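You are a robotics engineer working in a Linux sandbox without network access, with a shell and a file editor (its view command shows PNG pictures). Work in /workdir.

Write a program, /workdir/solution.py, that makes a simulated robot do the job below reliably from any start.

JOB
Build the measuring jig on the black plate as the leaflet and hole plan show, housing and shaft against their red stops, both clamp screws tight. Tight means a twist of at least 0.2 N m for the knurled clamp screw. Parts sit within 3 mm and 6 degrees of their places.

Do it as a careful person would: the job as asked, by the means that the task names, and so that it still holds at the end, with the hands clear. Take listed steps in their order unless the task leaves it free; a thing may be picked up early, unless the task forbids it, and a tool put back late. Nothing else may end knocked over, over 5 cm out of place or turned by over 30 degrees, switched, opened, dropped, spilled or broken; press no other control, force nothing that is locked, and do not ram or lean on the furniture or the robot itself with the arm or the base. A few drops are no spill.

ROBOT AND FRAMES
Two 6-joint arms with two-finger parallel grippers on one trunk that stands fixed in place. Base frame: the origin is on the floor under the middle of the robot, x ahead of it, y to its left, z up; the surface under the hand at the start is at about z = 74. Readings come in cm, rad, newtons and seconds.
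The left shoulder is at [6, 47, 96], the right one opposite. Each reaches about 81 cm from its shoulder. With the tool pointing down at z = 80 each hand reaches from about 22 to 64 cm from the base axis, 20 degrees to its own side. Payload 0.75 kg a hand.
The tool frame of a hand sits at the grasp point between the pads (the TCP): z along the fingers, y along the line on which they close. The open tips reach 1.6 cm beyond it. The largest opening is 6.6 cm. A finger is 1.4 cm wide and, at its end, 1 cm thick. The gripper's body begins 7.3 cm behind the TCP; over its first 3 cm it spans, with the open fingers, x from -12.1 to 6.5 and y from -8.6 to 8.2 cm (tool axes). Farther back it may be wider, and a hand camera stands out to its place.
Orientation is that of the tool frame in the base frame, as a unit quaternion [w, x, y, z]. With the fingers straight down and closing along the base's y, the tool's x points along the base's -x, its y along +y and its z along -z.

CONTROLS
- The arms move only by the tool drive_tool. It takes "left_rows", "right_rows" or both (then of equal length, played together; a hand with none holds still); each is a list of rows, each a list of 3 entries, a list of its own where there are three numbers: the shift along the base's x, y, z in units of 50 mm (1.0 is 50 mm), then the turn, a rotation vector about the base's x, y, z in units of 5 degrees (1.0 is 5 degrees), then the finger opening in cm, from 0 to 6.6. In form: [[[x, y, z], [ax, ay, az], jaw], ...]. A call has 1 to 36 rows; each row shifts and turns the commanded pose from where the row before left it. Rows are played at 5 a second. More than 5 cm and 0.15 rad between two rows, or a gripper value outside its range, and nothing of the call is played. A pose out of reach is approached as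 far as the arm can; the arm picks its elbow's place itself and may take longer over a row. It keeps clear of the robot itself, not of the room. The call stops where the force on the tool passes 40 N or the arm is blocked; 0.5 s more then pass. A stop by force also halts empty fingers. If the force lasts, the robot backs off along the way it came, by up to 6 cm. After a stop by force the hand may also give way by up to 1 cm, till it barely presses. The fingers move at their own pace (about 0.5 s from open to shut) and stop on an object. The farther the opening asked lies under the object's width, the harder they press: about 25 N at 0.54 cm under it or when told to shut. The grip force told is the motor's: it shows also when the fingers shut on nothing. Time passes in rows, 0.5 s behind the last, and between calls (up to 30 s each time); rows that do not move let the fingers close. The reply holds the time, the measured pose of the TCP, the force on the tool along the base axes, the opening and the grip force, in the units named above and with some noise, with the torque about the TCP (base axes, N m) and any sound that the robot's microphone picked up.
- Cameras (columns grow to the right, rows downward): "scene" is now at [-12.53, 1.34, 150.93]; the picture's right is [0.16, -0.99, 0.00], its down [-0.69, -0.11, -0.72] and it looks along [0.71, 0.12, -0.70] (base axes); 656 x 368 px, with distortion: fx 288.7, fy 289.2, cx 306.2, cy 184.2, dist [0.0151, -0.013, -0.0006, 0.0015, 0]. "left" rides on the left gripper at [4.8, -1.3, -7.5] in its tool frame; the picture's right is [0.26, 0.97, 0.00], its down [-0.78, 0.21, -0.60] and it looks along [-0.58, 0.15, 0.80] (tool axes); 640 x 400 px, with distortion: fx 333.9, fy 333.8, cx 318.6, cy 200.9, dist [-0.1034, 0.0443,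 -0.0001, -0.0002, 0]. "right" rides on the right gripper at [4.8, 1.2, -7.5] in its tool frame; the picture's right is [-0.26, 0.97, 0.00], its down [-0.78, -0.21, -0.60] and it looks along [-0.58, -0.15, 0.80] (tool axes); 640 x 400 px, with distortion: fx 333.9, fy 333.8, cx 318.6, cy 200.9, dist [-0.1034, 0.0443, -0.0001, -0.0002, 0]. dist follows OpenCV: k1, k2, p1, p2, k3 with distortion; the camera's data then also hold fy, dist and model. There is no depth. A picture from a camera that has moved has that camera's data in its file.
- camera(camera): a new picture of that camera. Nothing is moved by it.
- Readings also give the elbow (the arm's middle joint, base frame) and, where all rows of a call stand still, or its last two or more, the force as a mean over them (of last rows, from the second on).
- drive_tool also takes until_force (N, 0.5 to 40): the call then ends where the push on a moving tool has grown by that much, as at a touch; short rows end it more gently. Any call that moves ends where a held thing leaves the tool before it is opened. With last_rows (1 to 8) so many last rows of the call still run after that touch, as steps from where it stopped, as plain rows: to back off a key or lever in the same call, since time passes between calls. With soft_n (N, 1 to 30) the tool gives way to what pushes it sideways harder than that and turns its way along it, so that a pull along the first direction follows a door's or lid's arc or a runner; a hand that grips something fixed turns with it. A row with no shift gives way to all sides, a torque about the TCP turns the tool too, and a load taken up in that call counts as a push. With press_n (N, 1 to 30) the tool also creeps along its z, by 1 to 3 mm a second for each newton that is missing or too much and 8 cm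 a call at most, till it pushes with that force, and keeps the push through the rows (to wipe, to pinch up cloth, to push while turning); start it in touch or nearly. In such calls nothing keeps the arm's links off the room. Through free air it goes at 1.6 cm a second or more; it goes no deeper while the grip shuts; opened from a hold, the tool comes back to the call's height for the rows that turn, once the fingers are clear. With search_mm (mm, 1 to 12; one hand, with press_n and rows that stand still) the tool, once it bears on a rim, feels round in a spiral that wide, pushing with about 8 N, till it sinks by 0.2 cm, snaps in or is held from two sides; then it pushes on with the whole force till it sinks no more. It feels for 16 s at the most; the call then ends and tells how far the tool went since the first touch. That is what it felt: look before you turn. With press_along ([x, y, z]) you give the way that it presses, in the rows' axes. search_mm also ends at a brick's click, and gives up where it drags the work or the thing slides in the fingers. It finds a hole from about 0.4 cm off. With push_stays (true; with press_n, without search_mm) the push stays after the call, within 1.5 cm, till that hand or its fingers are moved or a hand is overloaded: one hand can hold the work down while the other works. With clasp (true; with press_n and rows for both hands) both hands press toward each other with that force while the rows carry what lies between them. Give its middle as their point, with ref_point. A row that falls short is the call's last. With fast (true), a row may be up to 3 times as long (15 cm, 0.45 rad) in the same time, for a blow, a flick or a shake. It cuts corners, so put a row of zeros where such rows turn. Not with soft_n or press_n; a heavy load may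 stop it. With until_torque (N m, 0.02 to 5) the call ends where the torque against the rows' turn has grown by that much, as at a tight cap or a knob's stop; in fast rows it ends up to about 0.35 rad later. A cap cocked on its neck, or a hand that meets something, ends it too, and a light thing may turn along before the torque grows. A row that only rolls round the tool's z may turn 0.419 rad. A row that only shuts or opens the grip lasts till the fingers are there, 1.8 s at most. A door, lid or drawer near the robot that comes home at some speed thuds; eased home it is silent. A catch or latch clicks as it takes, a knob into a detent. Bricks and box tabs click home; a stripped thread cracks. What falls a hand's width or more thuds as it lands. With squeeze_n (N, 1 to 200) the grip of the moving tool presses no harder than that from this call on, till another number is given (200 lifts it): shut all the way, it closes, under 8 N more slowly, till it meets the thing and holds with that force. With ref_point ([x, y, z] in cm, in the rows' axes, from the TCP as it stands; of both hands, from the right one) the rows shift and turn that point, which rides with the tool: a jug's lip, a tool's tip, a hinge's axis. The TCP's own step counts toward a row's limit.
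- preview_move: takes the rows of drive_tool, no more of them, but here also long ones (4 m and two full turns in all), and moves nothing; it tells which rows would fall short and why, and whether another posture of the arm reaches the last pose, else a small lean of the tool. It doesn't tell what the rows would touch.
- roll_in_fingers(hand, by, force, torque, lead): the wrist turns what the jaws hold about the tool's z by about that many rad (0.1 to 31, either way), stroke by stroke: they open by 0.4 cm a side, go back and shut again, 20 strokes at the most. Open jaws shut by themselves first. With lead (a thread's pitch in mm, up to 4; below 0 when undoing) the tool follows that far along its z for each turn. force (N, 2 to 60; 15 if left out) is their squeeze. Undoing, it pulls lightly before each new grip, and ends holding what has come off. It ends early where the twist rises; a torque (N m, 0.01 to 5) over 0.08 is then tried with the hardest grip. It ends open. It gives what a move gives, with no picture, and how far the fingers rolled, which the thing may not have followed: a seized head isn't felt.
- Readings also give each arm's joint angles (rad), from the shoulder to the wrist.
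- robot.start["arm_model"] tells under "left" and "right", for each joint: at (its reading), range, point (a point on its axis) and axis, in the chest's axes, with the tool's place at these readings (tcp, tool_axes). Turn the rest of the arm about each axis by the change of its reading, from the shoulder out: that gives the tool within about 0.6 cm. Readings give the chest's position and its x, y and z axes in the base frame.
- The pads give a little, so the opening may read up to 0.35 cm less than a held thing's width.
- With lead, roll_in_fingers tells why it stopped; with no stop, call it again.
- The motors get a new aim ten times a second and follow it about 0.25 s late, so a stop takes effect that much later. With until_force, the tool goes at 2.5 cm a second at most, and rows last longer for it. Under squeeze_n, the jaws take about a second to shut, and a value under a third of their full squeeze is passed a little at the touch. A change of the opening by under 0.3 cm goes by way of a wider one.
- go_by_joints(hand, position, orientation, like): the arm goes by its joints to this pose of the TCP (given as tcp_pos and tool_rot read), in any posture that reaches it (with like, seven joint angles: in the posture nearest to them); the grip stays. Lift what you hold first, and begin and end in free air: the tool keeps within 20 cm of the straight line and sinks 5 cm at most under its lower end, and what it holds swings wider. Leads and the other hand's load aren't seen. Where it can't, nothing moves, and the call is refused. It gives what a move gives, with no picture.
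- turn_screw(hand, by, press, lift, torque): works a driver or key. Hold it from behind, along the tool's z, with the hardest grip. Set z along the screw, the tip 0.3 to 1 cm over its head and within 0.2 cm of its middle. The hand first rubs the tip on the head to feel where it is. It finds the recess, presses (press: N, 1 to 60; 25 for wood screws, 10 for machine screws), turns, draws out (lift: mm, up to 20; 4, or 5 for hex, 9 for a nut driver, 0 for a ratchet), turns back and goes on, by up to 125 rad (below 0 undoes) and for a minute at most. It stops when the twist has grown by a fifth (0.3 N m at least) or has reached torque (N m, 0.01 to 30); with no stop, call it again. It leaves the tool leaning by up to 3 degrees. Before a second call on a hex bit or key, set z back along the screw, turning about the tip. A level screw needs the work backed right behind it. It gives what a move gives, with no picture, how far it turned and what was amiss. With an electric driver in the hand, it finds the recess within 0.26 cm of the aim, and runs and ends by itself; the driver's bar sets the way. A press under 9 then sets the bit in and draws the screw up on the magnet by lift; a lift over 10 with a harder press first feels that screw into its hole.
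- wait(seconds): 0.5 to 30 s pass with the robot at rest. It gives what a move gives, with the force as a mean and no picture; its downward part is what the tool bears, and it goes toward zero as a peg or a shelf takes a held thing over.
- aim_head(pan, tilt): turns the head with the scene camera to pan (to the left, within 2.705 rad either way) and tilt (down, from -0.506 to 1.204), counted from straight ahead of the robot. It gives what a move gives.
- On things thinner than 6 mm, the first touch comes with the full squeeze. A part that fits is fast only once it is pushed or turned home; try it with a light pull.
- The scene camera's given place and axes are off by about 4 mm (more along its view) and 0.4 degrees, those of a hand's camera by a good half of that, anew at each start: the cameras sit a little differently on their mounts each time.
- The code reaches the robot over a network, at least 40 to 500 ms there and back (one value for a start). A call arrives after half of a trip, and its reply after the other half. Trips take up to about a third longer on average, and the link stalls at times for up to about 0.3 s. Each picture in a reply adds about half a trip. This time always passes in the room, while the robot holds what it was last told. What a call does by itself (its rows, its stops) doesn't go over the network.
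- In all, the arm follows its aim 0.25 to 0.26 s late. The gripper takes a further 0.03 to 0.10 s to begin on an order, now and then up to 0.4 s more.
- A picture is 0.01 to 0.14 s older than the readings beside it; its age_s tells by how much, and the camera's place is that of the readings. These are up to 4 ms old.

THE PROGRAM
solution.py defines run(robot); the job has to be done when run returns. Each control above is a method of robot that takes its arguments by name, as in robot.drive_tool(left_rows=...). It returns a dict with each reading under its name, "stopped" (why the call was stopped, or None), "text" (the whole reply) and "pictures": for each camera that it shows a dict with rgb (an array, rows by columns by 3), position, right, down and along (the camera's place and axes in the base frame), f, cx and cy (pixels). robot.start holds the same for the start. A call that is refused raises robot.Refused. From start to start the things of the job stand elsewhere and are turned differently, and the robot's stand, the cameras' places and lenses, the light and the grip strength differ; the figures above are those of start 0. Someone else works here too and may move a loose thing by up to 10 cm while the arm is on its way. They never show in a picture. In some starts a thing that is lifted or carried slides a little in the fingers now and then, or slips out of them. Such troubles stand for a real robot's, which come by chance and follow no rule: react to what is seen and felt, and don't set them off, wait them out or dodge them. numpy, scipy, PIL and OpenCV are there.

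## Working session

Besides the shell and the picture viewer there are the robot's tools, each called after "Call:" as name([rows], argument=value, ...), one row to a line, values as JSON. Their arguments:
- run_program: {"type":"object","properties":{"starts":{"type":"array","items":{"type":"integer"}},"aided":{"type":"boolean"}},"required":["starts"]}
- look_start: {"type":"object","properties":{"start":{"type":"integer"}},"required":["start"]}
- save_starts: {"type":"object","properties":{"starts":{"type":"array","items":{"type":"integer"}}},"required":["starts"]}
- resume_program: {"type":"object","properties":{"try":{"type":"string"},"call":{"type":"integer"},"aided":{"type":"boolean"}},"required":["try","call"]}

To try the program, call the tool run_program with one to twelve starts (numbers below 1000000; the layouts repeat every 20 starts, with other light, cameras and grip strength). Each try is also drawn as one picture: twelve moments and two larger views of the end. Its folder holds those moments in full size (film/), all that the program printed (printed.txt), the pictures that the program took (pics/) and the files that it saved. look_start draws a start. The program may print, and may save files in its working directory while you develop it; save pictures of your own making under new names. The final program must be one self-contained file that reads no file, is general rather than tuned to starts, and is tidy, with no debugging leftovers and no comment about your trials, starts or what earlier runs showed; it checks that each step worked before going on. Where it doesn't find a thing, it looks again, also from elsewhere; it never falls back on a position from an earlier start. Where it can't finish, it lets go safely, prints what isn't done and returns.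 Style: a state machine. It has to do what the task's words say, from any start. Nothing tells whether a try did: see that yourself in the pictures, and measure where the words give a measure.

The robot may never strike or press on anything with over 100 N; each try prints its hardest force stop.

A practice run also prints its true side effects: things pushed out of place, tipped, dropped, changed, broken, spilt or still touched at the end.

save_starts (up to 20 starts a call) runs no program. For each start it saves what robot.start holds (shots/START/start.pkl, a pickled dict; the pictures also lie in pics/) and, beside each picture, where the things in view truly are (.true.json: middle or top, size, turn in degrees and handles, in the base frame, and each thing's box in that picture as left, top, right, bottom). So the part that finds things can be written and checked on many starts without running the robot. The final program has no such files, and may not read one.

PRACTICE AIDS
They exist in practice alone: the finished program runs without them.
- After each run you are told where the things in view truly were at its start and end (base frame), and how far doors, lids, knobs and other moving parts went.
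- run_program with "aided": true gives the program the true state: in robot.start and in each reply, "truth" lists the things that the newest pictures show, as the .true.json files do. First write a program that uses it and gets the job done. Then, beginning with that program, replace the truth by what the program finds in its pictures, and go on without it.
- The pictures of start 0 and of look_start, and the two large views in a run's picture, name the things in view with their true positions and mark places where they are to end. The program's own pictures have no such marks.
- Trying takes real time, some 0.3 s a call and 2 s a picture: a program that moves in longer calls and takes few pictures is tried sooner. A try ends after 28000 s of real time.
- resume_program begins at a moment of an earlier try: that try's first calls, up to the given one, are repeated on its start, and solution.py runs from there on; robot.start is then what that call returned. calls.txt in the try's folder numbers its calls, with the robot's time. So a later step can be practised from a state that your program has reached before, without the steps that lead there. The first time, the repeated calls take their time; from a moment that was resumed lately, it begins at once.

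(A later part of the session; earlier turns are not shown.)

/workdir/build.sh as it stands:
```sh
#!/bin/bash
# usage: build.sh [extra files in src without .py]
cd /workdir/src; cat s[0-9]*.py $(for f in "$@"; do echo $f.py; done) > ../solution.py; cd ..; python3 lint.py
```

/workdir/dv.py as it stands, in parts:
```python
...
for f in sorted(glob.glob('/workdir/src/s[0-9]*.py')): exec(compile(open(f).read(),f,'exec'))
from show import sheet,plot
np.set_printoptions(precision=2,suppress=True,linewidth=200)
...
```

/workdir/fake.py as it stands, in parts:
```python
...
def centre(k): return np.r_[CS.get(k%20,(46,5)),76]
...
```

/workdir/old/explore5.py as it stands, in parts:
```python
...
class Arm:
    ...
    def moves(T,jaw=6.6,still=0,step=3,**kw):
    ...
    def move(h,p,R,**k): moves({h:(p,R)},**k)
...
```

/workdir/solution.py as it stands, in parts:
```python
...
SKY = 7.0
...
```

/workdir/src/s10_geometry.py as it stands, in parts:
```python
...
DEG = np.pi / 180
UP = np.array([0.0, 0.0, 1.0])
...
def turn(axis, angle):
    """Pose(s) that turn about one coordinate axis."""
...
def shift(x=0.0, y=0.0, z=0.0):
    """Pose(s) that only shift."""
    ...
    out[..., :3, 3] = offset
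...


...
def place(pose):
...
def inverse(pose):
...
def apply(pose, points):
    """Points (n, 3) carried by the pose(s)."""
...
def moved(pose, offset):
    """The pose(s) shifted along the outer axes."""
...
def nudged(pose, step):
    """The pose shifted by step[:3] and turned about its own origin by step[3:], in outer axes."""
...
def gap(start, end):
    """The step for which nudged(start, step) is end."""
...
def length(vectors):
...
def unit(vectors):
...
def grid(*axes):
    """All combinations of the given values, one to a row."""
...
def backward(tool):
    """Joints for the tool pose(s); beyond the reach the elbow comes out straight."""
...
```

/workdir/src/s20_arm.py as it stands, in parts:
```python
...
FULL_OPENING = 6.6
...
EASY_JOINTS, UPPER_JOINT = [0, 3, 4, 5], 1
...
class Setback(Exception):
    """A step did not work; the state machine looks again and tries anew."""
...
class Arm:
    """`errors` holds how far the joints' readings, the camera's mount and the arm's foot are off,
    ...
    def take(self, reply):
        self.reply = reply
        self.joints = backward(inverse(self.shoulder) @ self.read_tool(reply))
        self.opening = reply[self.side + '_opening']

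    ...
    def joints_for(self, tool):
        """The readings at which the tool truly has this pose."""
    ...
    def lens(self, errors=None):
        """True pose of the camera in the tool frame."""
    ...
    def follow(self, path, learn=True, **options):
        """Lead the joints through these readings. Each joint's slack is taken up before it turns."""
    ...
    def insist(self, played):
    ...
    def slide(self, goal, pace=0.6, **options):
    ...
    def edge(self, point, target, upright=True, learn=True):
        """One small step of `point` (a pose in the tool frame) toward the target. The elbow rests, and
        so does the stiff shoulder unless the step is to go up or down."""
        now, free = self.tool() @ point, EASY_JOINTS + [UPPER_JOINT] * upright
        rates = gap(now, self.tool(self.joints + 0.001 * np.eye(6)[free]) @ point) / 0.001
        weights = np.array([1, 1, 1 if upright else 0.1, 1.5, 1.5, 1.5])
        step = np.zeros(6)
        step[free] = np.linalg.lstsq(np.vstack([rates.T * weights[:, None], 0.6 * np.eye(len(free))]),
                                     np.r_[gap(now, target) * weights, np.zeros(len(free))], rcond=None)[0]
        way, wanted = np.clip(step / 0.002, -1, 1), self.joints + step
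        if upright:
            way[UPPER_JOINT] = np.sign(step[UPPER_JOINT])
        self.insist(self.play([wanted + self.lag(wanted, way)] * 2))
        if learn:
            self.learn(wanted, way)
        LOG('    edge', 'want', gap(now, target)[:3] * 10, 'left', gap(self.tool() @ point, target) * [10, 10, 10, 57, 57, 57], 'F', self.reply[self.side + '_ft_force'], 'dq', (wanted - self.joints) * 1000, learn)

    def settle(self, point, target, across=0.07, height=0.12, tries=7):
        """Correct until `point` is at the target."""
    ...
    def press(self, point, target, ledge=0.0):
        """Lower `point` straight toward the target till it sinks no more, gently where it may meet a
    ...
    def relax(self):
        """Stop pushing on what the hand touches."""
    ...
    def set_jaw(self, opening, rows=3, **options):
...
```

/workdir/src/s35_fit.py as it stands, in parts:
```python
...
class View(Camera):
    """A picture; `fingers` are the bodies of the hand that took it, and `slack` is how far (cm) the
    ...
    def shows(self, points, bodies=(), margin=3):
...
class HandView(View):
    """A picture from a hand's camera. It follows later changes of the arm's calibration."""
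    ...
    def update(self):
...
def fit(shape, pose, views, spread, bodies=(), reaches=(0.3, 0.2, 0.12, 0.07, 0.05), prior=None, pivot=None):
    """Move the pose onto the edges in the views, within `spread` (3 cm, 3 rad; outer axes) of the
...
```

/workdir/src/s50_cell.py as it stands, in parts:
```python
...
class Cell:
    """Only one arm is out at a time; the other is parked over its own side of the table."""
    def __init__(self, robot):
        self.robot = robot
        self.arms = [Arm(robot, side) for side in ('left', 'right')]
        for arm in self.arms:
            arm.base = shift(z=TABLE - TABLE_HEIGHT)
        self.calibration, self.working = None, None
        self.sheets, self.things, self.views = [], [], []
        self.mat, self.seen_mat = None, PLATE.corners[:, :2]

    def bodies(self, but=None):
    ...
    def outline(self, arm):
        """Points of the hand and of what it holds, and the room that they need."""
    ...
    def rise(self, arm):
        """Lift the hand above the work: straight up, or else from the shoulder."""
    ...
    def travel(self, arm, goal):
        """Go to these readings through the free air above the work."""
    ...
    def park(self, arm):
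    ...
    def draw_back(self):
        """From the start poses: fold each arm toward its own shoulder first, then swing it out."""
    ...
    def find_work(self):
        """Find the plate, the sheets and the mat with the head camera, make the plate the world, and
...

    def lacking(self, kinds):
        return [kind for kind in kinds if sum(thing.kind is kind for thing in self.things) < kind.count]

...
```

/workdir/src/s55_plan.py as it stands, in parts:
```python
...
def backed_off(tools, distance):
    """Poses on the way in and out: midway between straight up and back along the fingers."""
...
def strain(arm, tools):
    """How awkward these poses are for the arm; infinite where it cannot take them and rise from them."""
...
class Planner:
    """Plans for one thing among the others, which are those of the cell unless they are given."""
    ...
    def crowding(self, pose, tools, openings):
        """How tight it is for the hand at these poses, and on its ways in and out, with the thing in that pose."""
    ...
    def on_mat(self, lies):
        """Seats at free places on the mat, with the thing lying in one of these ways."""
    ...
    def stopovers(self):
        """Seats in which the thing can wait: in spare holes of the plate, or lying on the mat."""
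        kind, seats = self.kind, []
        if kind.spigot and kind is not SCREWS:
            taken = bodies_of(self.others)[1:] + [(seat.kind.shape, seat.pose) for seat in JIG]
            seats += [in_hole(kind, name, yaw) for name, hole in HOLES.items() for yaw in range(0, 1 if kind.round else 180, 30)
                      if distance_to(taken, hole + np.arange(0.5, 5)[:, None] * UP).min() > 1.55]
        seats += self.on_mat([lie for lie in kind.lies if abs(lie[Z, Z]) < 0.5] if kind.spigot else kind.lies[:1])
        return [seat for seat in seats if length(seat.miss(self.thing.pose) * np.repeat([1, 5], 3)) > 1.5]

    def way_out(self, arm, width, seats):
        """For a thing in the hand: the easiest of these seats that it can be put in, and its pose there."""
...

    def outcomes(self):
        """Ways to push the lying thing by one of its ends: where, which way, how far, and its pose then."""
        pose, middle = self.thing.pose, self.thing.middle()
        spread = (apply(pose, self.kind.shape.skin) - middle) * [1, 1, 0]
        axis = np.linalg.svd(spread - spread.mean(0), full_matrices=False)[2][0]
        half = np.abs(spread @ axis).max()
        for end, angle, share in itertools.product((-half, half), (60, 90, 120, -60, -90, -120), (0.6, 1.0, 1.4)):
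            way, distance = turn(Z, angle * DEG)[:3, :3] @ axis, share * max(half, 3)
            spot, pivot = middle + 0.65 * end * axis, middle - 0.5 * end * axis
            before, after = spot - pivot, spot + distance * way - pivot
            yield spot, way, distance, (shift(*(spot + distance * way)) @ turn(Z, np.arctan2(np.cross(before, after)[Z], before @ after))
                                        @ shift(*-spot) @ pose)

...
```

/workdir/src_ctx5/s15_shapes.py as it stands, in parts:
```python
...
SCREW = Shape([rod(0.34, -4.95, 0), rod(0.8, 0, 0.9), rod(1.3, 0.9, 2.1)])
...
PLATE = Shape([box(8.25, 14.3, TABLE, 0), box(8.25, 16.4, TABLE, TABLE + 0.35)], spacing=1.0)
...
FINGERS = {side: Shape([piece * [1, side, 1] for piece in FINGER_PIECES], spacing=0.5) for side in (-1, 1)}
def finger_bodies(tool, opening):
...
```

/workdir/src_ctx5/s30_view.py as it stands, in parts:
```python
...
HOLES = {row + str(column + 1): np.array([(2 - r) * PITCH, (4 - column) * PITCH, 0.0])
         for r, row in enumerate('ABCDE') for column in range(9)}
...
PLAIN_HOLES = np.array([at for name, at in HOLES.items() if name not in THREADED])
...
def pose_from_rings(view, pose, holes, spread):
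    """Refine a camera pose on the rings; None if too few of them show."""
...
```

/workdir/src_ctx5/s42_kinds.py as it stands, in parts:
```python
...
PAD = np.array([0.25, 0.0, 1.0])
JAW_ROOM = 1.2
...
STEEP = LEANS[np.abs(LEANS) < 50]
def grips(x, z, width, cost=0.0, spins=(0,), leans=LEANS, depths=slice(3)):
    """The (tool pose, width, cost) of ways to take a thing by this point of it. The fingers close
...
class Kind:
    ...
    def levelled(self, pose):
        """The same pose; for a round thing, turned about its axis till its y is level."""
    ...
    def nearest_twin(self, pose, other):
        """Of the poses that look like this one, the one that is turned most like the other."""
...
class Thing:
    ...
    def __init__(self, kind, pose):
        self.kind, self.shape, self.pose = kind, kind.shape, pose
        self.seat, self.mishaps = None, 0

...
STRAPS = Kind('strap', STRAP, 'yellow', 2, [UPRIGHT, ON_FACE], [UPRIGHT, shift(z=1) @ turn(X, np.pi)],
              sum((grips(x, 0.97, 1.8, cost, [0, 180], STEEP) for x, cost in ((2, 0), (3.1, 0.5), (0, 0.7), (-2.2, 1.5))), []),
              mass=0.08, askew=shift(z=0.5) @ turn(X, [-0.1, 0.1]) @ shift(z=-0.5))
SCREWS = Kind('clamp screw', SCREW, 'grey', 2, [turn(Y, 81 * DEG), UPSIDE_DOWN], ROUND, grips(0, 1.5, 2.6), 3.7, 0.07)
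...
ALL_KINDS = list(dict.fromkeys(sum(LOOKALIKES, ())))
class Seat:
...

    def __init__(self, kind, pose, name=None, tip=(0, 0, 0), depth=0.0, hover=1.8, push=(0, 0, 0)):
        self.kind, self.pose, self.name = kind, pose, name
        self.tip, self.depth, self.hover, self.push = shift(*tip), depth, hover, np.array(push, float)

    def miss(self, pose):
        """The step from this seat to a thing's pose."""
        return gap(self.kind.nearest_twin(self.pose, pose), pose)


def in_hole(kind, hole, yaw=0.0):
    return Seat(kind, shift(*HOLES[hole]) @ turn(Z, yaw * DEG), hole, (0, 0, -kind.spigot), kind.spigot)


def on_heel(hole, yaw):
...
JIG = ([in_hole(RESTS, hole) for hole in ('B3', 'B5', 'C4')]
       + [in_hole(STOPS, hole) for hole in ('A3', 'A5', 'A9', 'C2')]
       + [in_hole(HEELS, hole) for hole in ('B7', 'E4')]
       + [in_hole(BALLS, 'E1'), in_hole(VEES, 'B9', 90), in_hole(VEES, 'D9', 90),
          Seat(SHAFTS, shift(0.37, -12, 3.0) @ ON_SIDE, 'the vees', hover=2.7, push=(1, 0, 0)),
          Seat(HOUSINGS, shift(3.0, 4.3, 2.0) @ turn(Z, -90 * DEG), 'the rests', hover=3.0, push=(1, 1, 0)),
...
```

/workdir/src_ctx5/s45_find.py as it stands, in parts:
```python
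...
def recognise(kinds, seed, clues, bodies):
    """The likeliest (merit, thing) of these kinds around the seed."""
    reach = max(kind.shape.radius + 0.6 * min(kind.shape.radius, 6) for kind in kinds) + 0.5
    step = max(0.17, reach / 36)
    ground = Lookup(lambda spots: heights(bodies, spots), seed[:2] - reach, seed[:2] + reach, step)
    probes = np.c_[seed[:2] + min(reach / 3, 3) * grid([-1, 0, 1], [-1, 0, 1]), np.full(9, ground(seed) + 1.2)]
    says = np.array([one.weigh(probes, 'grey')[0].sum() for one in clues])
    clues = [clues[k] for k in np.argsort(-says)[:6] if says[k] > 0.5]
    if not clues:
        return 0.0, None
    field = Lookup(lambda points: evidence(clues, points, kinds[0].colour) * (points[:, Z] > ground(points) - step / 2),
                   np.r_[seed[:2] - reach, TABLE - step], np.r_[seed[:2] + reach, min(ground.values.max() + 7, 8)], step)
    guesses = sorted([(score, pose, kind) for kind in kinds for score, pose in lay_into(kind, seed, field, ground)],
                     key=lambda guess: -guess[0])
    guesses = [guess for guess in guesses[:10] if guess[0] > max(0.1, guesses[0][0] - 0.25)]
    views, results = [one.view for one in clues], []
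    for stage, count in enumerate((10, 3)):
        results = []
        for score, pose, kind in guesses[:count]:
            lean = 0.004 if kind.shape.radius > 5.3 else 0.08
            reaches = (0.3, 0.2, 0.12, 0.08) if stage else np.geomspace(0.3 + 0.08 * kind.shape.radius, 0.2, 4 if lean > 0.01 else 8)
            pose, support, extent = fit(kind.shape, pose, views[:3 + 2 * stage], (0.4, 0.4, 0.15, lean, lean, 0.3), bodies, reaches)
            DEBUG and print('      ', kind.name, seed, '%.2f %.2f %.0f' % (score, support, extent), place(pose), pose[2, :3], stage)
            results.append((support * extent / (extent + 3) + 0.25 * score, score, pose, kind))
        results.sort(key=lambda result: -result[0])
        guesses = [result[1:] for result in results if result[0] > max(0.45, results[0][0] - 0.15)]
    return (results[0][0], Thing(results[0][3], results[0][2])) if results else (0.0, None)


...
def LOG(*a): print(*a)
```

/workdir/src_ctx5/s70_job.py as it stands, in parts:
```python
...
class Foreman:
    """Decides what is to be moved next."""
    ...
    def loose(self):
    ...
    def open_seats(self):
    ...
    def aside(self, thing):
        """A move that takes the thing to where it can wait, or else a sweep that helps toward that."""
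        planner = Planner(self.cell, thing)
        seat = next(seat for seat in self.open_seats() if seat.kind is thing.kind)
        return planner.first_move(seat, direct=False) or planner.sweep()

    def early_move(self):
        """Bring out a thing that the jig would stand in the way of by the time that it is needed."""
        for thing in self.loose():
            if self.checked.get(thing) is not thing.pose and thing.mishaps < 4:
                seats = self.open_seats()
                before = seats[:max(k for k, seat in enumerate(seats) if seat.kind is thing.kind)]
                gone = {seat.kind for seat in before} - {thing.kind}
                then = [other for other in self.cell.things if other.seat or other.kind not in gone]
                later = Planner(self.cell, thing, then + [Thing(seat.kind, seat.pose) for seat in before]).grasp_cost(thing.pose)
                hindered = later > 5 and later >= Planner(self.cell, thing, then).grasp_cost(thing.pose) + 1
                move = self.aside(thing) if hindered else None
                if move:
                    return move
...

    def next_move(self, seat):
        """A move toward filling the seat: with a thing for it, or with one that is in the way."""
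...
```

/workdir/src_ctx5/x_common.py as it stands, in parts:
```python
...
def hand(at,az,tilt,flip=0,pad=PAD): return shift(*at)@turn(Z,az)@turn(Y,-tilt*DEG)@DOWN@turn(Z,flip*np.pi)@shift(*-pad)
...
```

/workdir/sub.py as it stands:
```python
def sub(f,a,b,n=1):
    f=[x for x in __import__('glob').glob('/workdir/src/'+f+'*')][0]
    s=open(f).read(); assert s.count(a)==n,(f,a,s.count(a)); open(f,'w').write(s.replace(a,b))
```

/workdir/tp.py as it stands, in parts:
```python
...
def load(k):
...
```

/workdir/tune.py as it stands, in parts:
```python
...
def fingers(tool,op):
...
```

```bash
cd /workdir && cat > src/s60_work.py <<'E'


# ---------------------------------------------------------------------------------------------
# Hand work, with a look before and after each step
# ---------------------------------------------------------------------------------------------

SURE = 0.6
WIDE_REACHES = (0.6, 0.45, 0.3, 0.2, 0.12, 0.07, 0.05)
PROBES = np.array([(0, 0), (0, 0), (0.18, 0), (-0.18, 0), (0, 0.18), (0, -0.18), (0.36, 0), (-0.36, 0)])
THREAD_PITCH, SCREW_SEATED, TIGHT = 0.125, 4.2, 0.33


def squared(shape, pose):
    """The pose leaned about the shape's middle till its most upright axis is plumb."""
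    axis = pose[:3, np.abs(pose[Z, :3]).argmax()]
    return nudged(pose @ shift(*shape.centre), np.r_[0, 0, 0, np.cross(axis * np.sign(axis[Z]), UP)]) @ shift(*-shape.centre)


class Worker:
    """Carries out moves. `width` is how wide the thing in the hand is between the fingers."""

    def __init__(self, cell):
        self.cell, self.width = cell, 0.0

    def approach(self, arm, tool, opening):
        """Bring the hand down to this pose from the free air above it."""
        arm.trim = np.zeros(6)
        lowest = apply(tool, self.cell.outline(arm)[0])[:, Z].min()
        self.cell.travel(arm, arm.joints_for(moved(tool, max(SKY - 0.5 - lowest, 0) * UP)))
        if opening != arm.jaw:
            arm.set_jaw(opening)
        arm.slide(tool, 1.5)

    def look(self, arm):
        """A picture; where it shows the plate's rings, they set the arm right."""
        view = HandView(arm)
        holes = PLAIN_HOLES[view.shows(PLAIN_HOLES, self.cell.bodies(arm.held))]
        found = pose_from_rings(view, view.pose, holes, (0.15, 0.004))
        if found is not None:
            foot = inverse(arm.foot(arm.base, arm.errors))
            LOG('   trim', found[2], gap(view.pose, found[0]) * [10, 10, 10, 57, 57, 57])
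            arm.trim = arm.trim + backward(foot @ found[0] @ inverse(arm.lens())) - backward(foot @ view.tool)
            view.update()
        else:
            LOG('   no rings', len(holes))
        return view

    def locate(self, thing, views, pose):
        """Where the views show the thing that should be about here. One that is not there is forgotten."""
        shape, bodies = thing.shape, self.cell.bodies(thing)
        middle = shift(*apply(pose, shape.centre[None])[0])
        starts = [pose] + [middle @ turn(Z, np.pi) @ inverse(middle) @ pose] * (len(views) == 2 and abs(pose[Z, Z]) < 0.5 + (thing.kind is STRAPS))
        for jumps in (np.zeros((1, 3)), 0.8 * grid([-1, 1], [-1, 1], [0])):
            fits = [fit(shape, moved(start, jump), views, (0.5, 0.5, 0.15, 0.06, 0.06, 0.15), bodies, WIDE_REACHES)
                    for start in starts for jump in jumps]
            LOG('   locate', [('%.2f %.0f' % one[1:]) for one in fits], end=' ')
            found, support, extent = max(fits, key=lambda one: one[1] * one[2] / (one[2] + 1))
            if support > SURE and extent > 1.5:
                break
        else:
            self.cell.forget(thing)
            raise Setback('the %s is not where it was' % thing.kind.name)
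        found = thing.kind.levelled(found)
        if np.abs(found[Z, :3]).max() > np.cos(0.08):
            plumb = fit(shape, squared(shape, found), views, (0.5, 0.5, 0.1, 0.003, 0.003, 0.1), bodies, (0.15, 0.1, 0.07, 0.05))
            LOG('plumb %.2f' % plumb[1], end=' ')
            found = plumb[0] if plumb[1] > support - 0.04 else found
        LOG(gap(pose, thing.kind.nearest_twin(found, pose)) * [10, 10, 10, 57, 57, 57], place(found))
        return thing.kind.nearest_twin(found, pose)

    def fetch(self, move):
        thing, arm, self.width = move.thing, move.arm, move.width
        planned = thing.kind.nearest_twin(thing.pose, move.tool @ inverse(move.hold))
        thing.pose, hold, views = planned, inverse(planned) @ move.tool, []
        self.approach(arm, backed_off(move.tool, 5), min(move.width + JAW_ROOM, FULL_OPENING))
        for distance in (2.2, 0.35):
            views.append(HandView(arm))
            thing.pose = self.locate(thing, views, thing.pose)
            if (np.abs(gap(move.tool, thing.pose @ hold)) > np.repeat([0.7, 0.14], 3)).any():
                raise Setback('the %s has shifted' % thing.kind.name)
            arm.slide(backed_off(thing.pose @ hold, distance), 0.8)
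        arm.settle(shift(*PAD), thing.pose @ hold @ shift(*PAD), across=0.1)
        thing.pose = self.locate(thing, views + [HandView(arm)], thing.pose)
        pad = move.hold @ shift(*PAD)
        off = gap(shift(*PAD), inverse(arm.tool()) @ thing.pose @ pad) * [1, 0, 1, 0, 1, 0]
        arm.set_jaw(0.0, 5)
        LOG('   grip', off * [10, 10, 10, 57, 57, 57], arm.opening, move.width)
        arm.held, arm.grip, thing.seat = thing, nudged(shift(*PAD), off) @ inverse(pad), None
        self.feel(arm)
        arm.load, start = thing.kind.mass, arm.tool() @ arm.grip
        for _ in range(6):
            risen = gap(start, arm.tool() @ arm.grip)[Z]
            if risen < thing.kind.spigot + 0.3:
                arm.edge(arm.grip, moved(start, (risen + 1.0) * UP), learn=False)
        self.feel(arm)

    def feel(self, arm):
        """Make sure that the fingers still hold the thing."""
        if not -0.5 < arm.opening - self.width < 0.35:
            thing = arm.held
            thing.pose = arm.tool() @ arm.grip
            if arm.opening < self.width - 0.5 or not arm.load:
                arm.held, arm.load = None, 0.0
                arm.set_jaw(self.width + JAW_ROOM)
                self.cell.forget(thing)
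            raise Setback('the fingers have no proper hold of the %s' % thing.kind.name)

    def check_grip(self, arm, spread=1.0):
        """See how the hand lies to the plate, and how the thing lies in the hand."""
        self.feel(arm)
        shape, view = arm.held.shape, self.look(arm)
        own = [View(view.picture, arm.lens(), finger_bodies(np.eye(4), arm.opening), 0.003)]
        pivot, down = apply(inverse(arm.grip), PAD[None])[0], -view.tool[Z, :3] * [1, 0, 1]
        best = fit(shape, arm.grip, own, spread * np.array([0.07, 0.12, 0.07, 0.015, 0.025, 0.015]), pivot=pivot)
        first = best
        if best[1] < 0.75:
            starts = [shift(*PAD + slid * down) @ turn(Y, angle) @ shift(*-PAD) @ arm.grip
                      for slid in (0, 0.35, 0.7) for angle in (0, -0.15, 0.15, -0.35, 0.35)]
            other = max((fit(shape, start, own, (0.25, 0.08, 0.25, 0.015, 0.12, 0.015), pivot=pivot) for start in starts),
                        key=lambda one: one[1] * one[2] / (one[2] + 0.5))
            best = other if other[1] > best[1] + 0.1 else best
        LOG('   in hand %.2f %.2f %.1f' % (first[1], best[1], best[2]), gap(arm.grip @ shift(*pivot), best[0] @ shift(*pivot)) * [10, 10, 10, 57, 57, 57], arm.opening)
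        if best[1] > 0.45:
            arm.grip = best[0]
        return view

    def insert(self, arm, seat, stance):
        """Feel the thing's tip into its hole, or its hole on to the pin."""
        target = stance @ seat.tip
        ledges = [seat.depth] + [0.0] * (seat.kind is SCREWS)
        for probe in PROBES:
            sight = unit((place(target) - place(arm.tool() @ arm.lens())) * [1, 1, 0])
            aim = moved(target, probe[0] * sight + probe[1] * np.cross(UP, sight))
            arm.settle(arm.grip @ seat.tip, moved(aim, (seat.depth + 0.3) * UP), 0.06, 0.22)
            height = arm.press(arm.grip @ seat.tip, aim, seat.depth)
            LOG('   pressed', probe, '%.2f' % height, gap(aim, arm.tool() @ arm.grip @ seat.tip)[:2] * 10)
            if height < max(seat.depth - 0.8, 0.25):
                return
            arm.relax()
            self.check_grip(arm)
            arm.edge(arm.grip @ seat.tip, moved(aim, (height + 0.5) * UP), learn=False)
        raise Setback('the %s does not go in at %s' % (seat.kind.name, seat.name))

    def lay(self, arm, seat, stance):
        """Set the thing down, and slide it against its stops if it has any."""
        middle = shift(*seat.kind.shape.centre)
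        target, point = stance @ middle, arm.grip @ middle
        if seat.push.any():
            arm.slide(moved(stance, 0.6 * UP - 0.45 * seat.push) @ inverse(arm.grip))
            self.check_grip(arm, 0.5)
            point = arm.grip @ middle
            arm.settle(point, moved(target, 0.3 * UP - 0.15 * seat.push), 0.08, 0.2)
        height = arm.press(point, moved(target, -0.12 * seat.push))
        LOG('   laid %.2f' % height, gap(target, arm.tool() @ point) * [10, 10, 10, 57, 57, 57])
        if seat.push.any():
            for _ in range(3):
                arm.edge(point, moved(target, height * UP + 0.35 * seat.push), False, False)

    def put(self, arm, seat, stance):
        thing, planned = arm.held, arm.grip
        above = moved(stance, (seat.depth + seat.hover) * UP - 0.45 * seat.push)
        self.approach(arm, above @ inverse(arm.grip), 0.0)
        self.check_grip(arm)
        if (np.abs(gap(planned, arm.grip)) > np.repeat([0.5, 0.12], 3)).any():
            stance = Planner(self.cell, thing).stance(arm, inverse(arm.grip), self.width, seat)
            if stance is None:
                raise Setback('the %s has slid too far in the fingers' % thing.kind.name)
            return self.put(arm, seat, stance)
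        (self.insert if seat.depth else self.lay)(arm, seat, stance)
        arm.relax()
        thing.pose = arm.tool() @ arm.grip
        arm.set_jaw(min(self.width + JAW_ROOM, FULL_OPENING), 4)
        arm.held, arm.load = None, 0.0
        arm.slide(backed_off(arm.tool(), 4.5), 0.8)
        self.confirm(thing, seat, [self.look(arm)])

    def confirm(self, thing, seat, views):
        """Note where the thing has come to be, and whether that is its place in the jig."""
        start = thing.kind.nearest_twin(seat.pose, thing.pose)
        if seat in JIG:
            across = 0.02 if thing.kind.spigot else 0.3
            spread = (across, across, 0.3 if thing.kind.spigot else 0.03, 0.02, 0.02, 0.1)
            pose, support, extent = fit(thing.shape, start, views, spread, self.cell.bodies(thing))
            LOG('   confirm %.2f %.1f' % (support, extent), seat.miss(pose) * [10, 10, 10, 57, 57, 57])
            if support > SURE and seat.takes(pose):
                thing.pose, thing.seat = pose, seat
                return
        thing.pose = self.locate(thing, views, thing.pose)
        if seat in JIG:
            raise Setback('the %s is not well seated at %s' % (thing.kind.name, seat.name))

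    def let_go(self, arm):
        """Put down what the hand holds, wherever it can."""
        self.cell.rise(arm)
        planner = Planner(self.cell, arm.held)
        found = planner.way_out(arm, self.width, planner.on_mat(arm.held.kind.lies)) or planner.way_out(
            arm, self.width, planner.on_mat([arm.tool() @ arm.grip]))
        if found is None:
            raise Setback('there is no room to put the %s down' % arm.held.kind.name)
        self.put(arm, *found)

    def sweep(self, move):
        arm, thing = move.arm, move.thing
        self.approach(arm, moved(move.start, 3 * UP), 0.0)
        arm.slide(moved(move.start, 0.4 * UP))
        arm.settle(shift(*PAD), move.start @ shift(*PAD), 0.15)
        thing.pose = moved(thing.pose, (place(move.end) - place(move.start)) / 2)
        self.cell.forget(thing)
        arm.slide(move.end, 0.4, learn=False)
        arm.slide(moved(move.end, 0.5 * unit(place(move.start) - place(move.end)) + 0.5 * UP))

    def tighten(self, screw):
        """Turn the screw stroke by stroke, with the hand leaning, till it resists with enough twist."""
        arm, hold, angles = Planner(self.cell, screw).arc()
        axis, height, turned, firm = shift(*HOLES[screw.seat.name]), screw.pose[Z, 3], 0.0, 0
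        pad, opening = shift(*PAD), SCREWS.widths[0] + JAW_ROOM

        def tool(angle, z):
            return axis @ shift(z=z) @ turn(Z, angle) @ hold

        LOG('  arc', arm.side, angles[[0, -1]] / DEG, np.arccos(-hold[2, 2]) / DEG, hold[2, 0])
        self.approach(arm, backed_off(tool(angles[0], height), 3), opening)
        for stroke in range(int(9 * 2 * np.pi / (angles[0] - angles[-1])) + 4):
            if stroke % 3 == 0 or firm:
                pose, support, _ = fit(SCREW, axis @ shift(z=height), [self.look(arm)], (0.04, 0.04, 0.15, 0.02, 0.02, 0.01), self.cell.bodies(screw))
                LOG('   screw %.2f' % support, place(pose), 'turned %.2f' % (turned / 2 / np.pi), 'expected %.2f' % height)
                if support < 0.45:
                    self.cell.forget(screw)
                    raise Setback('the screw is no longer in its hole')
                height = pose[Z, 3]
                screw.pose = axis @ shift(z=height)
                if firm >= 2 and height < SCREW_SEATED + 0.15:
                    screw.tight = True
                    return arm.slide(backed_off(arm.tool(), 4), 0.8)
                arm.slide(tool(angles[0], height))
            arm.settle(pad, tool(angles[0], height) @ pad, 0.1, 0.2, 4)
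            arm.set_jaw(0.0, 5)
            sinking = np.maximum(height - THREAD_PITCH * (angles[0] - angles) / (2 * np.pi), SCREW_SEATED)
            path = arm.joints_for(np.array([tool(angle, z - 0.1) for angle, z in zip(angles, sinking)]))
            gripped = arm.opening
            arm.insist(arm.follow(path, learn=False))
            twist = -np.dot(arm.reply[arm.side + '_moment'], -arm.tool()[:3, Z]) / -arm.tool()[Z, Z]
            LOG('   stroke', stroke, gripped, arm.opening, 'twist %.2f' % twist, arm.reply[arm.side + '_moment'], arm.reply[arm.side + '_ft_force'], gap(tool(angles[-1], sinking[-1]) @ pad, arm.tool() @ pad) * [10, 10, 10, 57, 57, 57], (path[-1] - arm.joints) * 1000, [v for k, v in arm.reply.items() if 'sound' in k or 'hear' in k])
            firm = firm + 1 if abs(twist) > TIGHT else 0
            height, turned = sinking[-1], turned + angles[0] - angles[-1]
            arm.relax()
            arm.set_jaw(opening, 3)
            arm.insist(arm.follow(arm.joints_for(np.array([tool(angle, height + 0.1) for angle in angles[::-1]]))))
        raise Setback('the screw does not tighten')
E
python3 - <<'E'
from sub import sub
sub('s55',"""    def outcomes(self):""","""    def arc(self):
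        \"\"\"The arm, the hold and the angles for the best clockwise stroke round the head of a standing screw.\"\"\"
        angles, holds, arcs = -np.arange(0, 360, 7.5) * DEG, [hold for hold, _, _ in grips(0, 1.5, 2.6, 0, [0], STEEP, slice(1))], []
        pose = shift(*HOLES[self.thing.seat.name]) @ shift(z=SCREW_SEATED)
        for arm, hold in itertools.product(self.cell.arms, holds):
            tools = pose @ turn(Z, angles) @ hold
            costs = strain(arm, tools)
            good = np.isfinite(costs)
            costs[good] += self.crowding(pose, tools[good], np.full(good.sum(), 2.6 + JAW_ROOM))
            joints = arm.joints_for(tools)
            for first, count in itertools.product(range(len(angles)), range(4, 22)):
                index = (first + np.arange(count)) % len(angles)
                if np.abs(np.diff(joints[index], axis=0)).max() < 0.3:
                    arcs.append((costs[index].mean() + 70 / count, arm, hold, angles[first] + angles[:count]))
        cost, *arc = min(arcs, key=lambda arc: arc[0], default=[np.inf])
        if not np.isfinite(cost):
            raise Setback('no hand can turn the screw at ' + self.thing.seat.name)
        return arc

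    def outcomes(self):""")
sub('s42',"self.seat, self.mishaps = None, 0","self.seat, self.tight, self.mishaps = None, False, 0")
sub('s42',"depth=0.0, hover=1.8,","depth=0.0, hover=1.2,")
sub('s42',"""        return gap(self.kind.nearest_twin(self.pose, pose), pose)
""","""        return gap(self.kind.nearest_twin(self.pose, pose), pose)

    def takes(self, pose):
        \"\"\"Whether a thing in this pose sits well enough, and against the stops.\"\"\"
        miss = self.miss(pose)
        return length(miss[:3]) < 0.22 and length(miss[3:]) < 4 * DEG and (miss[:3] * self.push > -0.1).all()
""")
sub('s50',"""        self.mat, self.seen_mat = None, PLATE.corners[:, :2]
""","""        self.mat, self.seen_mat, self.lost = None, PLATE.corners[:, :2], None
""")
sub('s50',"""    def lacking(self, kinds):""","""    def forget(self, thing):
        \"\"\"The thing has to be found anew; most likely it is near where it was.\"\"\"
        self.things.remove(thing)
        self.lost = thing

    def lacking(self, kinds):""")
s=open('src/s70_job.py').read()
s+='''

class Job:
    """The state machine. Each state is a method that returns the next one; a setback in any of them
    leads to `recover`."""

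    def __init__(self, robot):
        self.robot, self.cell = robot, Cell(robot)
        self.foreman, self.worker = Foreman(self.cell), Worker(self.cell)
        self.move, self.setbacks, self.in_a_row = None, 0, 0

    def run(self, state=None):
        state = state or self.prepare
        while state is not None:
            MARK(self, state)
            try:
                state = state()
            except (Setback, self.robot.Refused) as trouble:
                print('Setback:', trouble)
                LOG('SETBACK', trouble)
                self.setbacks, self.in_a_row = self.setbacks + 1, self.in_a_row + 1
                state = None if state == self.finish else self.recover

    def prepare(self):
        self.cell.draw_back()
        self.cell.find_work()
        return self.survey

    def survey(self):
        self.cell.search(ALL_KINDS, rounds=3)
        return self.choose

    def search(self):
        cell, lost = self.cell, self.cell.lost
        cell.views, cell.lost = [], None
        cell.search([lost.kind] if lost else [self.foreman.open_seats()[0].kind], lost and lost.middle())
        if lost:
            [thing for thing in cell.things if thing.kind is lost.kind][-1].mishaps = lost.mishaps
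        return self.choose

    def choose(self):
        seats, self.move = self.foreman.open_seats(), None
        if self.cell.lost:
            return self.search
        if any(thing.kind is SCREWS and thing.seat and not thing.tight for thing in self.cell.things):
            return self.tighten
        if not seats:
            return self.inspect
        if not any(thing.kind is seats[0].kind for thing in self.foreman.loose()):
            return self.search
        self.move = self.foreman.early_move() or self.foreman.next_move(seats[0])
        if self.move is None:
            self.cell.forget(next(thing for thing in self.foreman.loose() if thing.kind is seats[0].kind))
            raise Setback('no way to bring a %s to %s' % (seats[0].kind.name, seats[0].name))
        return self.sweep if isinstance(self.move, Sweep) else self.fetch

    def fetch(self):
        self.worker.fetch(self.move)
        return self.put

    def put(self):
        self.worker.put(self.move.arm, self.move.seat, self.move.stance)
        if self.move.thing.seat:
            self.in_a_row = 0
        return self.choose

    def sweep(self):
        self.move.thing.mishaps += 1
        self.worker.sweep(self.move)
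        return self.choose

    def tighten(self):
        self.worker.tighten(next(thing for thing in self.cell.things if thing.kind is SCREWS and thing.seat and not thing.tight))
        self.in_a_row = 0
        return self.choose

    def inspect(self):
        return self.finish

    def recover(self):
        if self.move:
            self.move.thing.mishaps += 1
        for arm in self.cell.arms:
            if arm.held and self.in_a_row < 12:
                self.worker.let_go(arm)
        if self.in_a_row >= 8 or self.setbacks >= 40:
            return self.finish
        return self.choose if self.cell.mat is not None else self.prepare

    def finish(self):
        for seat in self.foreman.open_seats():
            print('Not done: %s at %s' % (seat.kind.name, seat.name))
        if self.cell.working:
            self.cell.park(self.cell.working)


def run(robot):
    Job(robot).run()
'''
open('src/s70_job.py','w').write(s)
E
```

```text
(no output)
```

```bash
cd /workdir && free -g | head -2; ls runs/013_start0/pics | head -8; head -12 runs/013_start0/calls.txt; grep -n camera runs/013_start0/calls.txt | head -4; tail -2 runs/013_start0/calls.txt; python3 - <<'E'
import pickle
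L=pickle.load(open('runs/008_start0/log.pkl','rb'))
o=[o for n,k,o in L if n=='camera'][-1]; print(o.keys()); print(o['truth'][:2])
E
```

```text
               total        used        free      shared  buff/cache   available
Mem:               3           0           3           0           0           3
000_left.json
000_left.png
000_right.json
000_right.png
000_scene.json
000_scene.png
010_scene.json
010_scene.png
1 0.9 s go_by_joints
2 3.2 s drive_tool
3 4.2 s go_by_joints
4 7.1 s drive_tool
5 9.2 s drive_tool
6 12.0 s drive_tool
7 13.3 s aim_head
8 13.4 s camera
9 17.8 s drive_tool
10 18.7 s drive_tool
11 18.9 s camera
12 23.2 s drive_tool
8:8 13.4 s camera
11:11 18.9 s camera
14:14 24.2 s camera
17:17 29.8 s camera
72 142.6 s drive_tool
73 142.8 s camera
dict_keys(['stopped', 'text', 'taken', 'truth', 'pictures'])
[{'name': 'blue rest post', 'centre': [29.5, 18.0, 75.6], 'size': [1.8, 1.8, 3.2], 'yaw': -150.0, 'tilt': 0, 'foot_top_z': [74.0, 77.2]}, {'name': 'blue rest post', 'centre': [50.9, 9.1, 76.9], 'size': [1.8, 1.8, 3.2], 'yaw': -133.0, 'tilt': 91, 'foot_top_z': [75.6, 78.2]}]
```

```bash
cd /workdir && ls runs/013_start0/pics | grep png | tr '\n' ' ' | cut -c1-300; echo; df -h /workdir | tail -1; cat > src/xh.py <<'E'


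# ---- development harness ----
import time,pickle,os,traceback,io
np.set_printoptions(precision=2,suppress=True,linewidth=220)
_LOGF=[None]
def LOG(*a,end='\n'):
    if _LOGF[0] is None: _LOGF[0]=open('log.txt','a',buffering=1)
    print(*a,end=end,file=_LOGF[0])
START=int(os.getcwd().split('start')[-1]) if 'start' in os.getcwd() else -1
CS={2:(56,-5),3:(41,0),4:(41,10),5:(41,10),13:(41,10),17:(41,10),6:(51,0),19:(51,0),10:(56,0),11:(41,20),16:(36,5)}
CENTRE=np.r_[CS.get(START%20,(46,5)),76]
class Wire:
    def __init__(s,robot): s.r=robot; s.start=robot.start; s.Refused=robot.Refused; s.calls=0; s.pics=0; s.clock=0; s.truth=[]
    def __getattr__(s,name):
        f=getattr(s.r,name)
        def call(**kw):
            s.calls+=1; out=f(**kw); s.clock=out.get('clock',s.clock)
            if name=='camera':
                s.pics+=1; s.truth=out.get('truth',[])
                for p in out['pictures'].values(): p['id']=s.pics
            odd={k:v for k,v in out.items() if k not in s.start and k not in('stopped','text','taken','truth','pictures') and 'joints allow' not in k}
            if odd or out.get('stopped'): LOG('   !!',s.calls,out.get('stopped'),odd)
            return out
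        return call
def _names():
    N={id(v):k for k,v in globals().items() if isinstance(v,(Kind,Shape)) or (isinstance(v,type) and k[0].isupper())}
    N.update({id(s):'JIG%d'%k for k,s in enumerate(FULL_JIG)}); N.update({id(v):'FINGERS%d'%k for k,v in FINGERS.items()}); return N
FULL_JIG=list(JIG)
def dumps(obj):
    N=_names(); f=io.BytesIO(); p=pickle.Pickler(f); p.persistent_id=lambda o:'robot' if isinstance(o,Wire) else N.get(id(o)); p.dump(obj); return f.getvalue()
def loads(b,robot=None):
    u=pickle.Unpickler(io.BytesIO(b))
    u.persistent_load=lambda k:robot if k=='robot' else FULL_JIG[int(k[3:])] if k[:3]=='JIG' else FINGERS[int(k[7:])] if k[:7]=='FINGERS' and k[-1]=='1' else globals()[k]
    return u.load()
_fit=fit; _REC=[False,None]
def fit(shape,pose,views,*a,**kw):
    out=_fit(shape,pose,views,*a,**kw)
    if _REC[0]:
        V=[(v.pid,v.pose,v.fingers,v.slack) for v in views]
        with open('fits.pkl','ab') as f: pickle.dump(dumps((_REC[1].robot.calls,shape,pose,V,a,kw,out)),f)
    return out
_vinit=View.__init__
def _vi(s,picture,*a,**k): _vinit(s,picture,*a,**k); s.pid=picture.get('id',0)
View.__init__=_vi
def TRUE(job,thing):
    T=[t for t in job.robot.truth if thing.kind.name in t['name']]
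    if T:
        t=min(T,key=lambda t:length(t['centre']-CENTRE-thing.middle())); return 'truth %s yaw %s tilt %s est-true %s'%((t['centre']-CENTRE),t['yaw'],t['tilt'],(thing.middle()-t['centre']+CENTRE)*10)
    return ''
_T0=time.time(); _LAST=[None]
class Enough(Exception): pass
def MARK(job,state):
    name=state.__name__; m=job.move; w=job.robot; _REC[:]=[name not in('survey','search','prepare'),job]
    if _LAST[0] in('put','fetch','sweep') and m: LOG('   ',TRUE(job,m.thing))
    _LAST[0]=name
    txt=''
    if name=='fetch': txt='%s %s > %s %s cost %.1f lean %.0f%s w%.1f'%(m.thing.kind.name,m.thing.middle(),m.seat.name,m.arm.side,m.cost,np.arccos(min(1,-m.tool[2,2]))/DEG,'c' if m.tool[2,0]<0 else 'd',m.width)
    if name=='put': T=m.stance@m.hold; txt='lean %.0f%s'%(np.arccos(min(1,-T[2,2]))/DEG,'c' if T[2,0]<0 else 'd')
    if name=='sweep': txt='%s %s %s'%(m.thing.kind.name,m.thing.middle(),place(m.end)-place(m.start))
    LOG('[%s] call %d pic %d sim %.0f real %.0f cpu %.0f'%(name,w.calls,w.pics,w.clock,time.time()-_T0,time.process_time()),txt)
    if name in('choose','tighten','inspect'):
        job.cell.views=[]; os.makedirs('st',exist_ok=True); open('st/%d.pkl'%w.calls,'wb').write(dumps((job,name,list(JIG),{k:v for k,v in w.start.items() if k!='truth'} if not os.path.exists('st/start') else None)))
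        if not os.path.exists('st/start'): open('st/start','wb').write(pickle.dumps(w.start))
    if name=='choose' and time.time()-_T0>LIMIT: raise Enough()
LIMIT=1e9; SUBSETS={}; RESUME={}
def run(robot):
    w=Wire(robot); state=None
    if START in SUBSETS: JIG[:]=[FULL_JIG[k] for k in SUBSETS[START]]
    if START in RESUME:
        d,n=RESUME[START]; job,name,jig,_=loads(open('/workdir/runs/%s/st/%d.pkl'%(d,n),'rb').read(),w); JIG[:]=jig; w.calls=n
        w.start=pickle.load(open('/workdir/runs/%s/st/start'%d,'rb')); state=getattr(job,name)
    else: job=Job(w)
    try: job.run(state)
    except Enough: print('time limit')
    except Exception: LOG(traceback.format_exc()); print(traceback.format_exc()[-300:])
    LOG('END',w.calls,w.pics,w.clock,time.time()-_T0,time.process_time())
E
python3 - <<'E'
from sub import sub
sub('s60',"        ledges = [seat.depth] + [0.0] * (seat.kind is SCREWS)\n","")
sub('s70',"""            if self.checked.get(thing) is not thing.pose and thing.mishaps < 4:
                seats = self.open_seats()
""","""            seats = self.open_seats()
            if self.checked.get(thing) is not thing.pose and thing.mishaps < 4 and any(seat.kind is thing.kind for seat in seats):
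""")
sub('s70',"""        seat = next(seat for seat in self.open_seats() if seat.kind is thing.kind)""","""        seat = next(seat for seat in self.open_seats() + FULL_JIG if seat.kind is thing.kind)""")
sub('s55',"[(seat.kind.shape, seat.pose) for seat in JIG]","[(seat.kind.shape, seat.pose) for seat in FULL_JIG]")
E
cat > smoke.py <<'E'
# offline smoke test of the execution with ideal joints and "perfect" perception
import os,sys; os.makedirs('/tmp/sm',exist_ok=True)
from tp import *
import dv
os.chdir('/tmp/sm'); os.system('rm -rf /tmp/sm/*')
G=dv.__dict__; exec(open('/workdir/src/xh.py').read(),G); G['_fit']=lambda shape,pose,views,*a,**k:(pose,.9,10.)
os.chdir('/workdir'); c=load(int(sys.argv[1])); os.chdir('/tmp/sm')
w=G['Wire'](c.robot); job=Job(w); job.cell=c; c.robot=w; job.foreman.cell=job.worker.cell=c
for a in c.arms: a.robot=w
fk=w.r; dt=fk.drive_tool
def drive(**kw):
    out=dt(**kw)
    for a in c.arms:
        if out[a.side+'_opening']==0: out[a.side+'_opening']=job.worker.width-.14
        out[a.side+'_moment']=[0,0,-.5 if any(t.kind is SCREWS and t.seat and not t.tight and t.pose[2,3]<4.3 for t in c.things) else 0]
    return out
fk.drive_tool=drive
pr=Arm.press
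Arm.press=lambda s,p,t,ledge=0:(s.edge(p,t),0.)[1]
if len(sys.argv)>2: JIG[:]=[JIG[k] for k in eval(sys.argv[2])]
job.run(job.choose); print(fk.calls,fk.rows)
E
sed -i 's/^from show import sheet,plot/from show import sheet,plot\nFULL_JIG=list(JIG)/' dv.py
export OPENBLAS_NUM_THREADS=1; ./build.sh xh; timeout 500 python3 -u smoke.py 0; grep -v edge /tmp/sm/log.txt | grep '^\[' | tail -22 | cut -c1-150
```

```text
000_left.png 000_right.png 000_scene.png 010_scene.png 014_left.png 018_left.png 022_left.png 026_left.png 030_left.png 035_right.png 039_right.png 043_right.png 047_right.png 051_right.png 054_scene.png 058_left.png 061_left.png 066_left.png 070_left.png 073_left.png 078_right.png 082_right.png 085

/dev/vda        252G  2.6G   79G   4% /
[choose] call 0 pic 0 sim 0 real 1 cpu 3 
[fetch] call 0 pic 0 sim 0 real 5 cpu 8 rest post [-16.54  13.04  -0.43] > B3 left cost 0.2 lean 1d w1.8Traceback (most recent call last):
  File "/workdir/smoke.py", line 21, in <module>
    job.run(job.choose); print(fk.calls,fk.rows)
    ~~~~~~~^^^^^^^^^^^^
  File "/workdir/src/s70_job.py", line 72, in run
    state = state()
  File "/workdir/src/s70_job.py", line 113, in fetch
    self.worker.fetch(self.move)
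    ~~~~~~~~~~~~~~~~~^^^^^^^^^^^
  File "/workdir/src/s60_work.py", line 78, in fetch
    thing.pose = self.locate(thing, views, thing.pose)
                 ~~~~~~~~~~~^^^^^^^^^^^^^^^^^^^^^^^^^^
  File "/workdir/src/s60_work.py", line 52, in locate
    starts = [pose] + [middle @ turn(Z, np.pi) @ inverse(middle) @ pose] * (len(views) == 2 and abs(pose[Z, Z]) < 0.5 + (thing.kind is STRAPS))
                      ~~~~~~~~~~~~~~~~~~~~~~~~~~~~~~~~~~~~~~~~~~~~~~~~~~~^~~~~~~~~~~~~~~~~~~~~~~~~~~~~~~~~~~~~~~~~~~~~~~~~~~~~~~~~~~~~~~~~~~~~~
TypeError: can't multiply sequence by non-int of type 'numpy.bool'
```

```bash
cd /workdir && python3 - <<'E'
from sub import sub
sub('s60',"""        starts = [pose] + [middle @ turn(Z, np.pi) @ inverse(middle) @ pose] * (len(views) == 2 and abs(pose[Z, Z]) < 0.5 + (thing.kind is STRAPS))
""","""        starts = [pose]
        if len(views) == 2 and (abs(pose[Z, Z]) < 0.5 or thing.kind is STRAPS):
            starts.append(middle @ turn(Z, np.pi) @ inverse(middle) @ pose)
""")
E
export OPENBLAS_NUM_THREADS=1; ./build.sh xh; timeout 500 python3 -u smoke.py 0; grep -E '^\[(fetch|tig|ins|fin|rec|sw)|arc|SETB' /tmp/sm/log.txt | tail -32 | cut -c1-150
```

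```text
[fetch] call 0 pic 0 sim 0 real 5 cpu 7 rest post [-16.54  13.04  -0.43] > B3 left cost 0.2 lean 1d w1.8Traceback (most recent call last):
  File "/workdir/smoke.py", line 21, in <module>
    job.run(job.choose); print(fk.calls,fk.rows)
    ~~~~~~~^^^^^^^^^^^^
  File "/workdir/src/s70_job.py", line 72, in run
    state = state()
  File "/workdir/src/s70_job.py", line 113, in fetch
    self.worker.fetch(self.move)
    ~~~~~~~~~~~~~~~~~^^^^^^^^^^^
  File "/workdir/src/s60_work.py", line 84, in fetch
    arm.settle(shift(*PAD), thing.pose @ hold @ shift(*PAD), across=0.1)
    ~~~~~~~~~~^^^^^^^^^^^^^^^^^^^^^^^^^^^^^^^^^^^^^^^^^^^^^^^^^^^^^^^^^^
  File "/workdir/src/s20_arm.py", line 181, in settle
    self.edge(point, target, abs(miss[Z]) > height)
    ~~~~~~~~~^^^^^^^^^^^^^^^^^^^^^^^^^^^^^^^^^^^^^^
  File "/workdir/src/s20_arm.py", line 160, in edge
    now, free = self.tool() @ point, EASY_JOINTS + [UPPER_JOINT] * upright
                                                   ~~~~~~~~~~~~~~^~~~~~~~~
TypeError: can't multiply sequence by non-int of type 'numpy.bool'
```

```bash
cd /workdir && python3 - <<'E'
from sub import sub
sub('s20',"EASY_JOINTS + [UPPER_JOINT] * upright","EASY_JOINTS + [UPPER_JOINT] if upright else EASY_JOINTS")
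E
export OPENBLAS_NUM_THREADS=1; ./build.sh xh; timeout 500 python3 -u smoke.py 0; grep -E '^\[(fetch|tig|ins|fin|rec|sw)|arc|SETB' /tmp/sm/log.txt | tail -32 | cut -c1-150
```

```text
581 4367
[fetch] call 0 pic 0 sim 0 real 6 cpu 8 rest post [-16.54  13.04  -0.43] > B3 left cost 0.2 lean 1d w1.8
[fetch] call 23 pic 5 sim 0 real 7 cpu 10 rest post [-13.95  17.24  -0.43] > B5 left cost 0.7 lean 11c w1.8
[fetch] call 45 pic 10 sim 0 real 9 cpu 11 rest post [-11.93  13.35  -0.43] > C4 left cost 0.2 lean 1d w1.8
[fetch] call 67 pic 15 sim 0 real 16 cpu 19 stop pin [-8.42 30.05  1.66] > A3 left cost 0.2 lean 11d w1.2
[fetch] call 90 pic 20 sim 0 real 22 cpu 25 stop pin [-2.82 24.66  1.73] > A5 left cost 0.7 lean 22d w1.2
[fetch] call 112 pic 25 sim 0 real 25 cpu 28 stop pin [ 2.8  35.47  1.73] > A9 left cost 3.4 lean 39d w1.2
[fetch] call 136 pic 30 sim 0 real 28 cpu 31 stop pin [ 8.39 30.05  1.73] > C2 left cost 0.0 lean 0d w1.2
[fetch] call 158 pic 35 sim 0 real 32 cpu 35 heel post [-12.    -1.85   0.47] > B7 right cost 0.7 lean 23c w1.6
[fetch] call 183 pic 40 sim 0 real 35 cpu 38 heel post [-5.83 17.72  0.5 ] > E4 left cost 0.0 lean 1d w1.6
[fetch] call 207 pic 45 sim 0 real 40 cpu 43 reference ball [-14.91   7.53   1.26] > E1 left cost 1.9 lean 0d w1.8
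[fetch] call 230 pic 50 sim 0 real 47 cpu 49 vee block [ 8.94 45.44  0.16] > E7 left cost 6.1 lean 11d w1.4
[fetch] call 253 pic 55 sim 0 real 51 cpu 54 vee block [-6.  -6.   0.9] > B9 right cost 0.5 lean 11d w2.8
[fetch] call 277 pic 60 sim 0 real 52 cpu 54 vee block [16.87 20.65  0.13] > D9 left cost 2.3 lean 23d w1.4
[fetch] call 301 pic 65 sim 0 real 52 cpu 55 shaft [  3.98 -43.12  -1.04] > the vees right cost 1.4 lean 11c w2.4
[fetch] call 329 pic 71 sim 0 real 53 cpu 56 housing [ -5.31 -28.09  -0.65] > the rests right cost 3.7 lean 40d w3.5
[fetch] call 356 pic 77 sim 0 real 57 cpu 59 strap [-13.04 -40.68  -1.62] > B6 right cost 2.8 lean 23d w1.8
[fetch] call 379 pic 82 sim 0 real 59 cpu 62 strap [  6.57 -19.12  -1.55] > the mat right cost 7.1 lean 3c w1.8
[fetch] call 399 pic 87 sim 0 real 61 cpu 63 strap [-15.01  -5.01  -1.5 ] > D4 left cost 0.4 lean 0c w1.8
[fetch] call 422 pic 92 sim 0 real 63 cpu 65 clamp screw [ 17.58 -31.87  -1.22] > B6 right cost 2.9 lean 47c w2.6
[tighten] call 448 pic 97 sim 0 real 63 cpu 66 
  arc left [-352.5 -457.5] 22.500000000000004 -0.3826834323650899
[fetch] call 570 pic 106 sim 0 real 69 cpu 71 clamp screw [ -2.64 -18.38  -1.12] > D4 right cost 7.1 lean 29c w2.6
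[tighten] call 594 pic 111 sim 0 real 69 cpu 71 
  arc left [ -45. -195.] 0.0 -1.2246467991473532e-16
[inspect] call 699 pic 119 sim 0 real 73 cpu 75 
[finish] call 699 pic 119 sim 0 real 73 cpu 75 
```

```bash
cd /workdir && cat > src/xs.py <<'E'
LIMIT=1500; SUBSETS={0:[0,1,2,7,13,14,16],20:[5,10,11,12,9],17:[0,1,2,8,13,15,17],11:[3,4,6,0,1,2,13],8:[9,5,10,11,12,7,8]}
E
./build.sh xh xs
```

```text
(no output)
```

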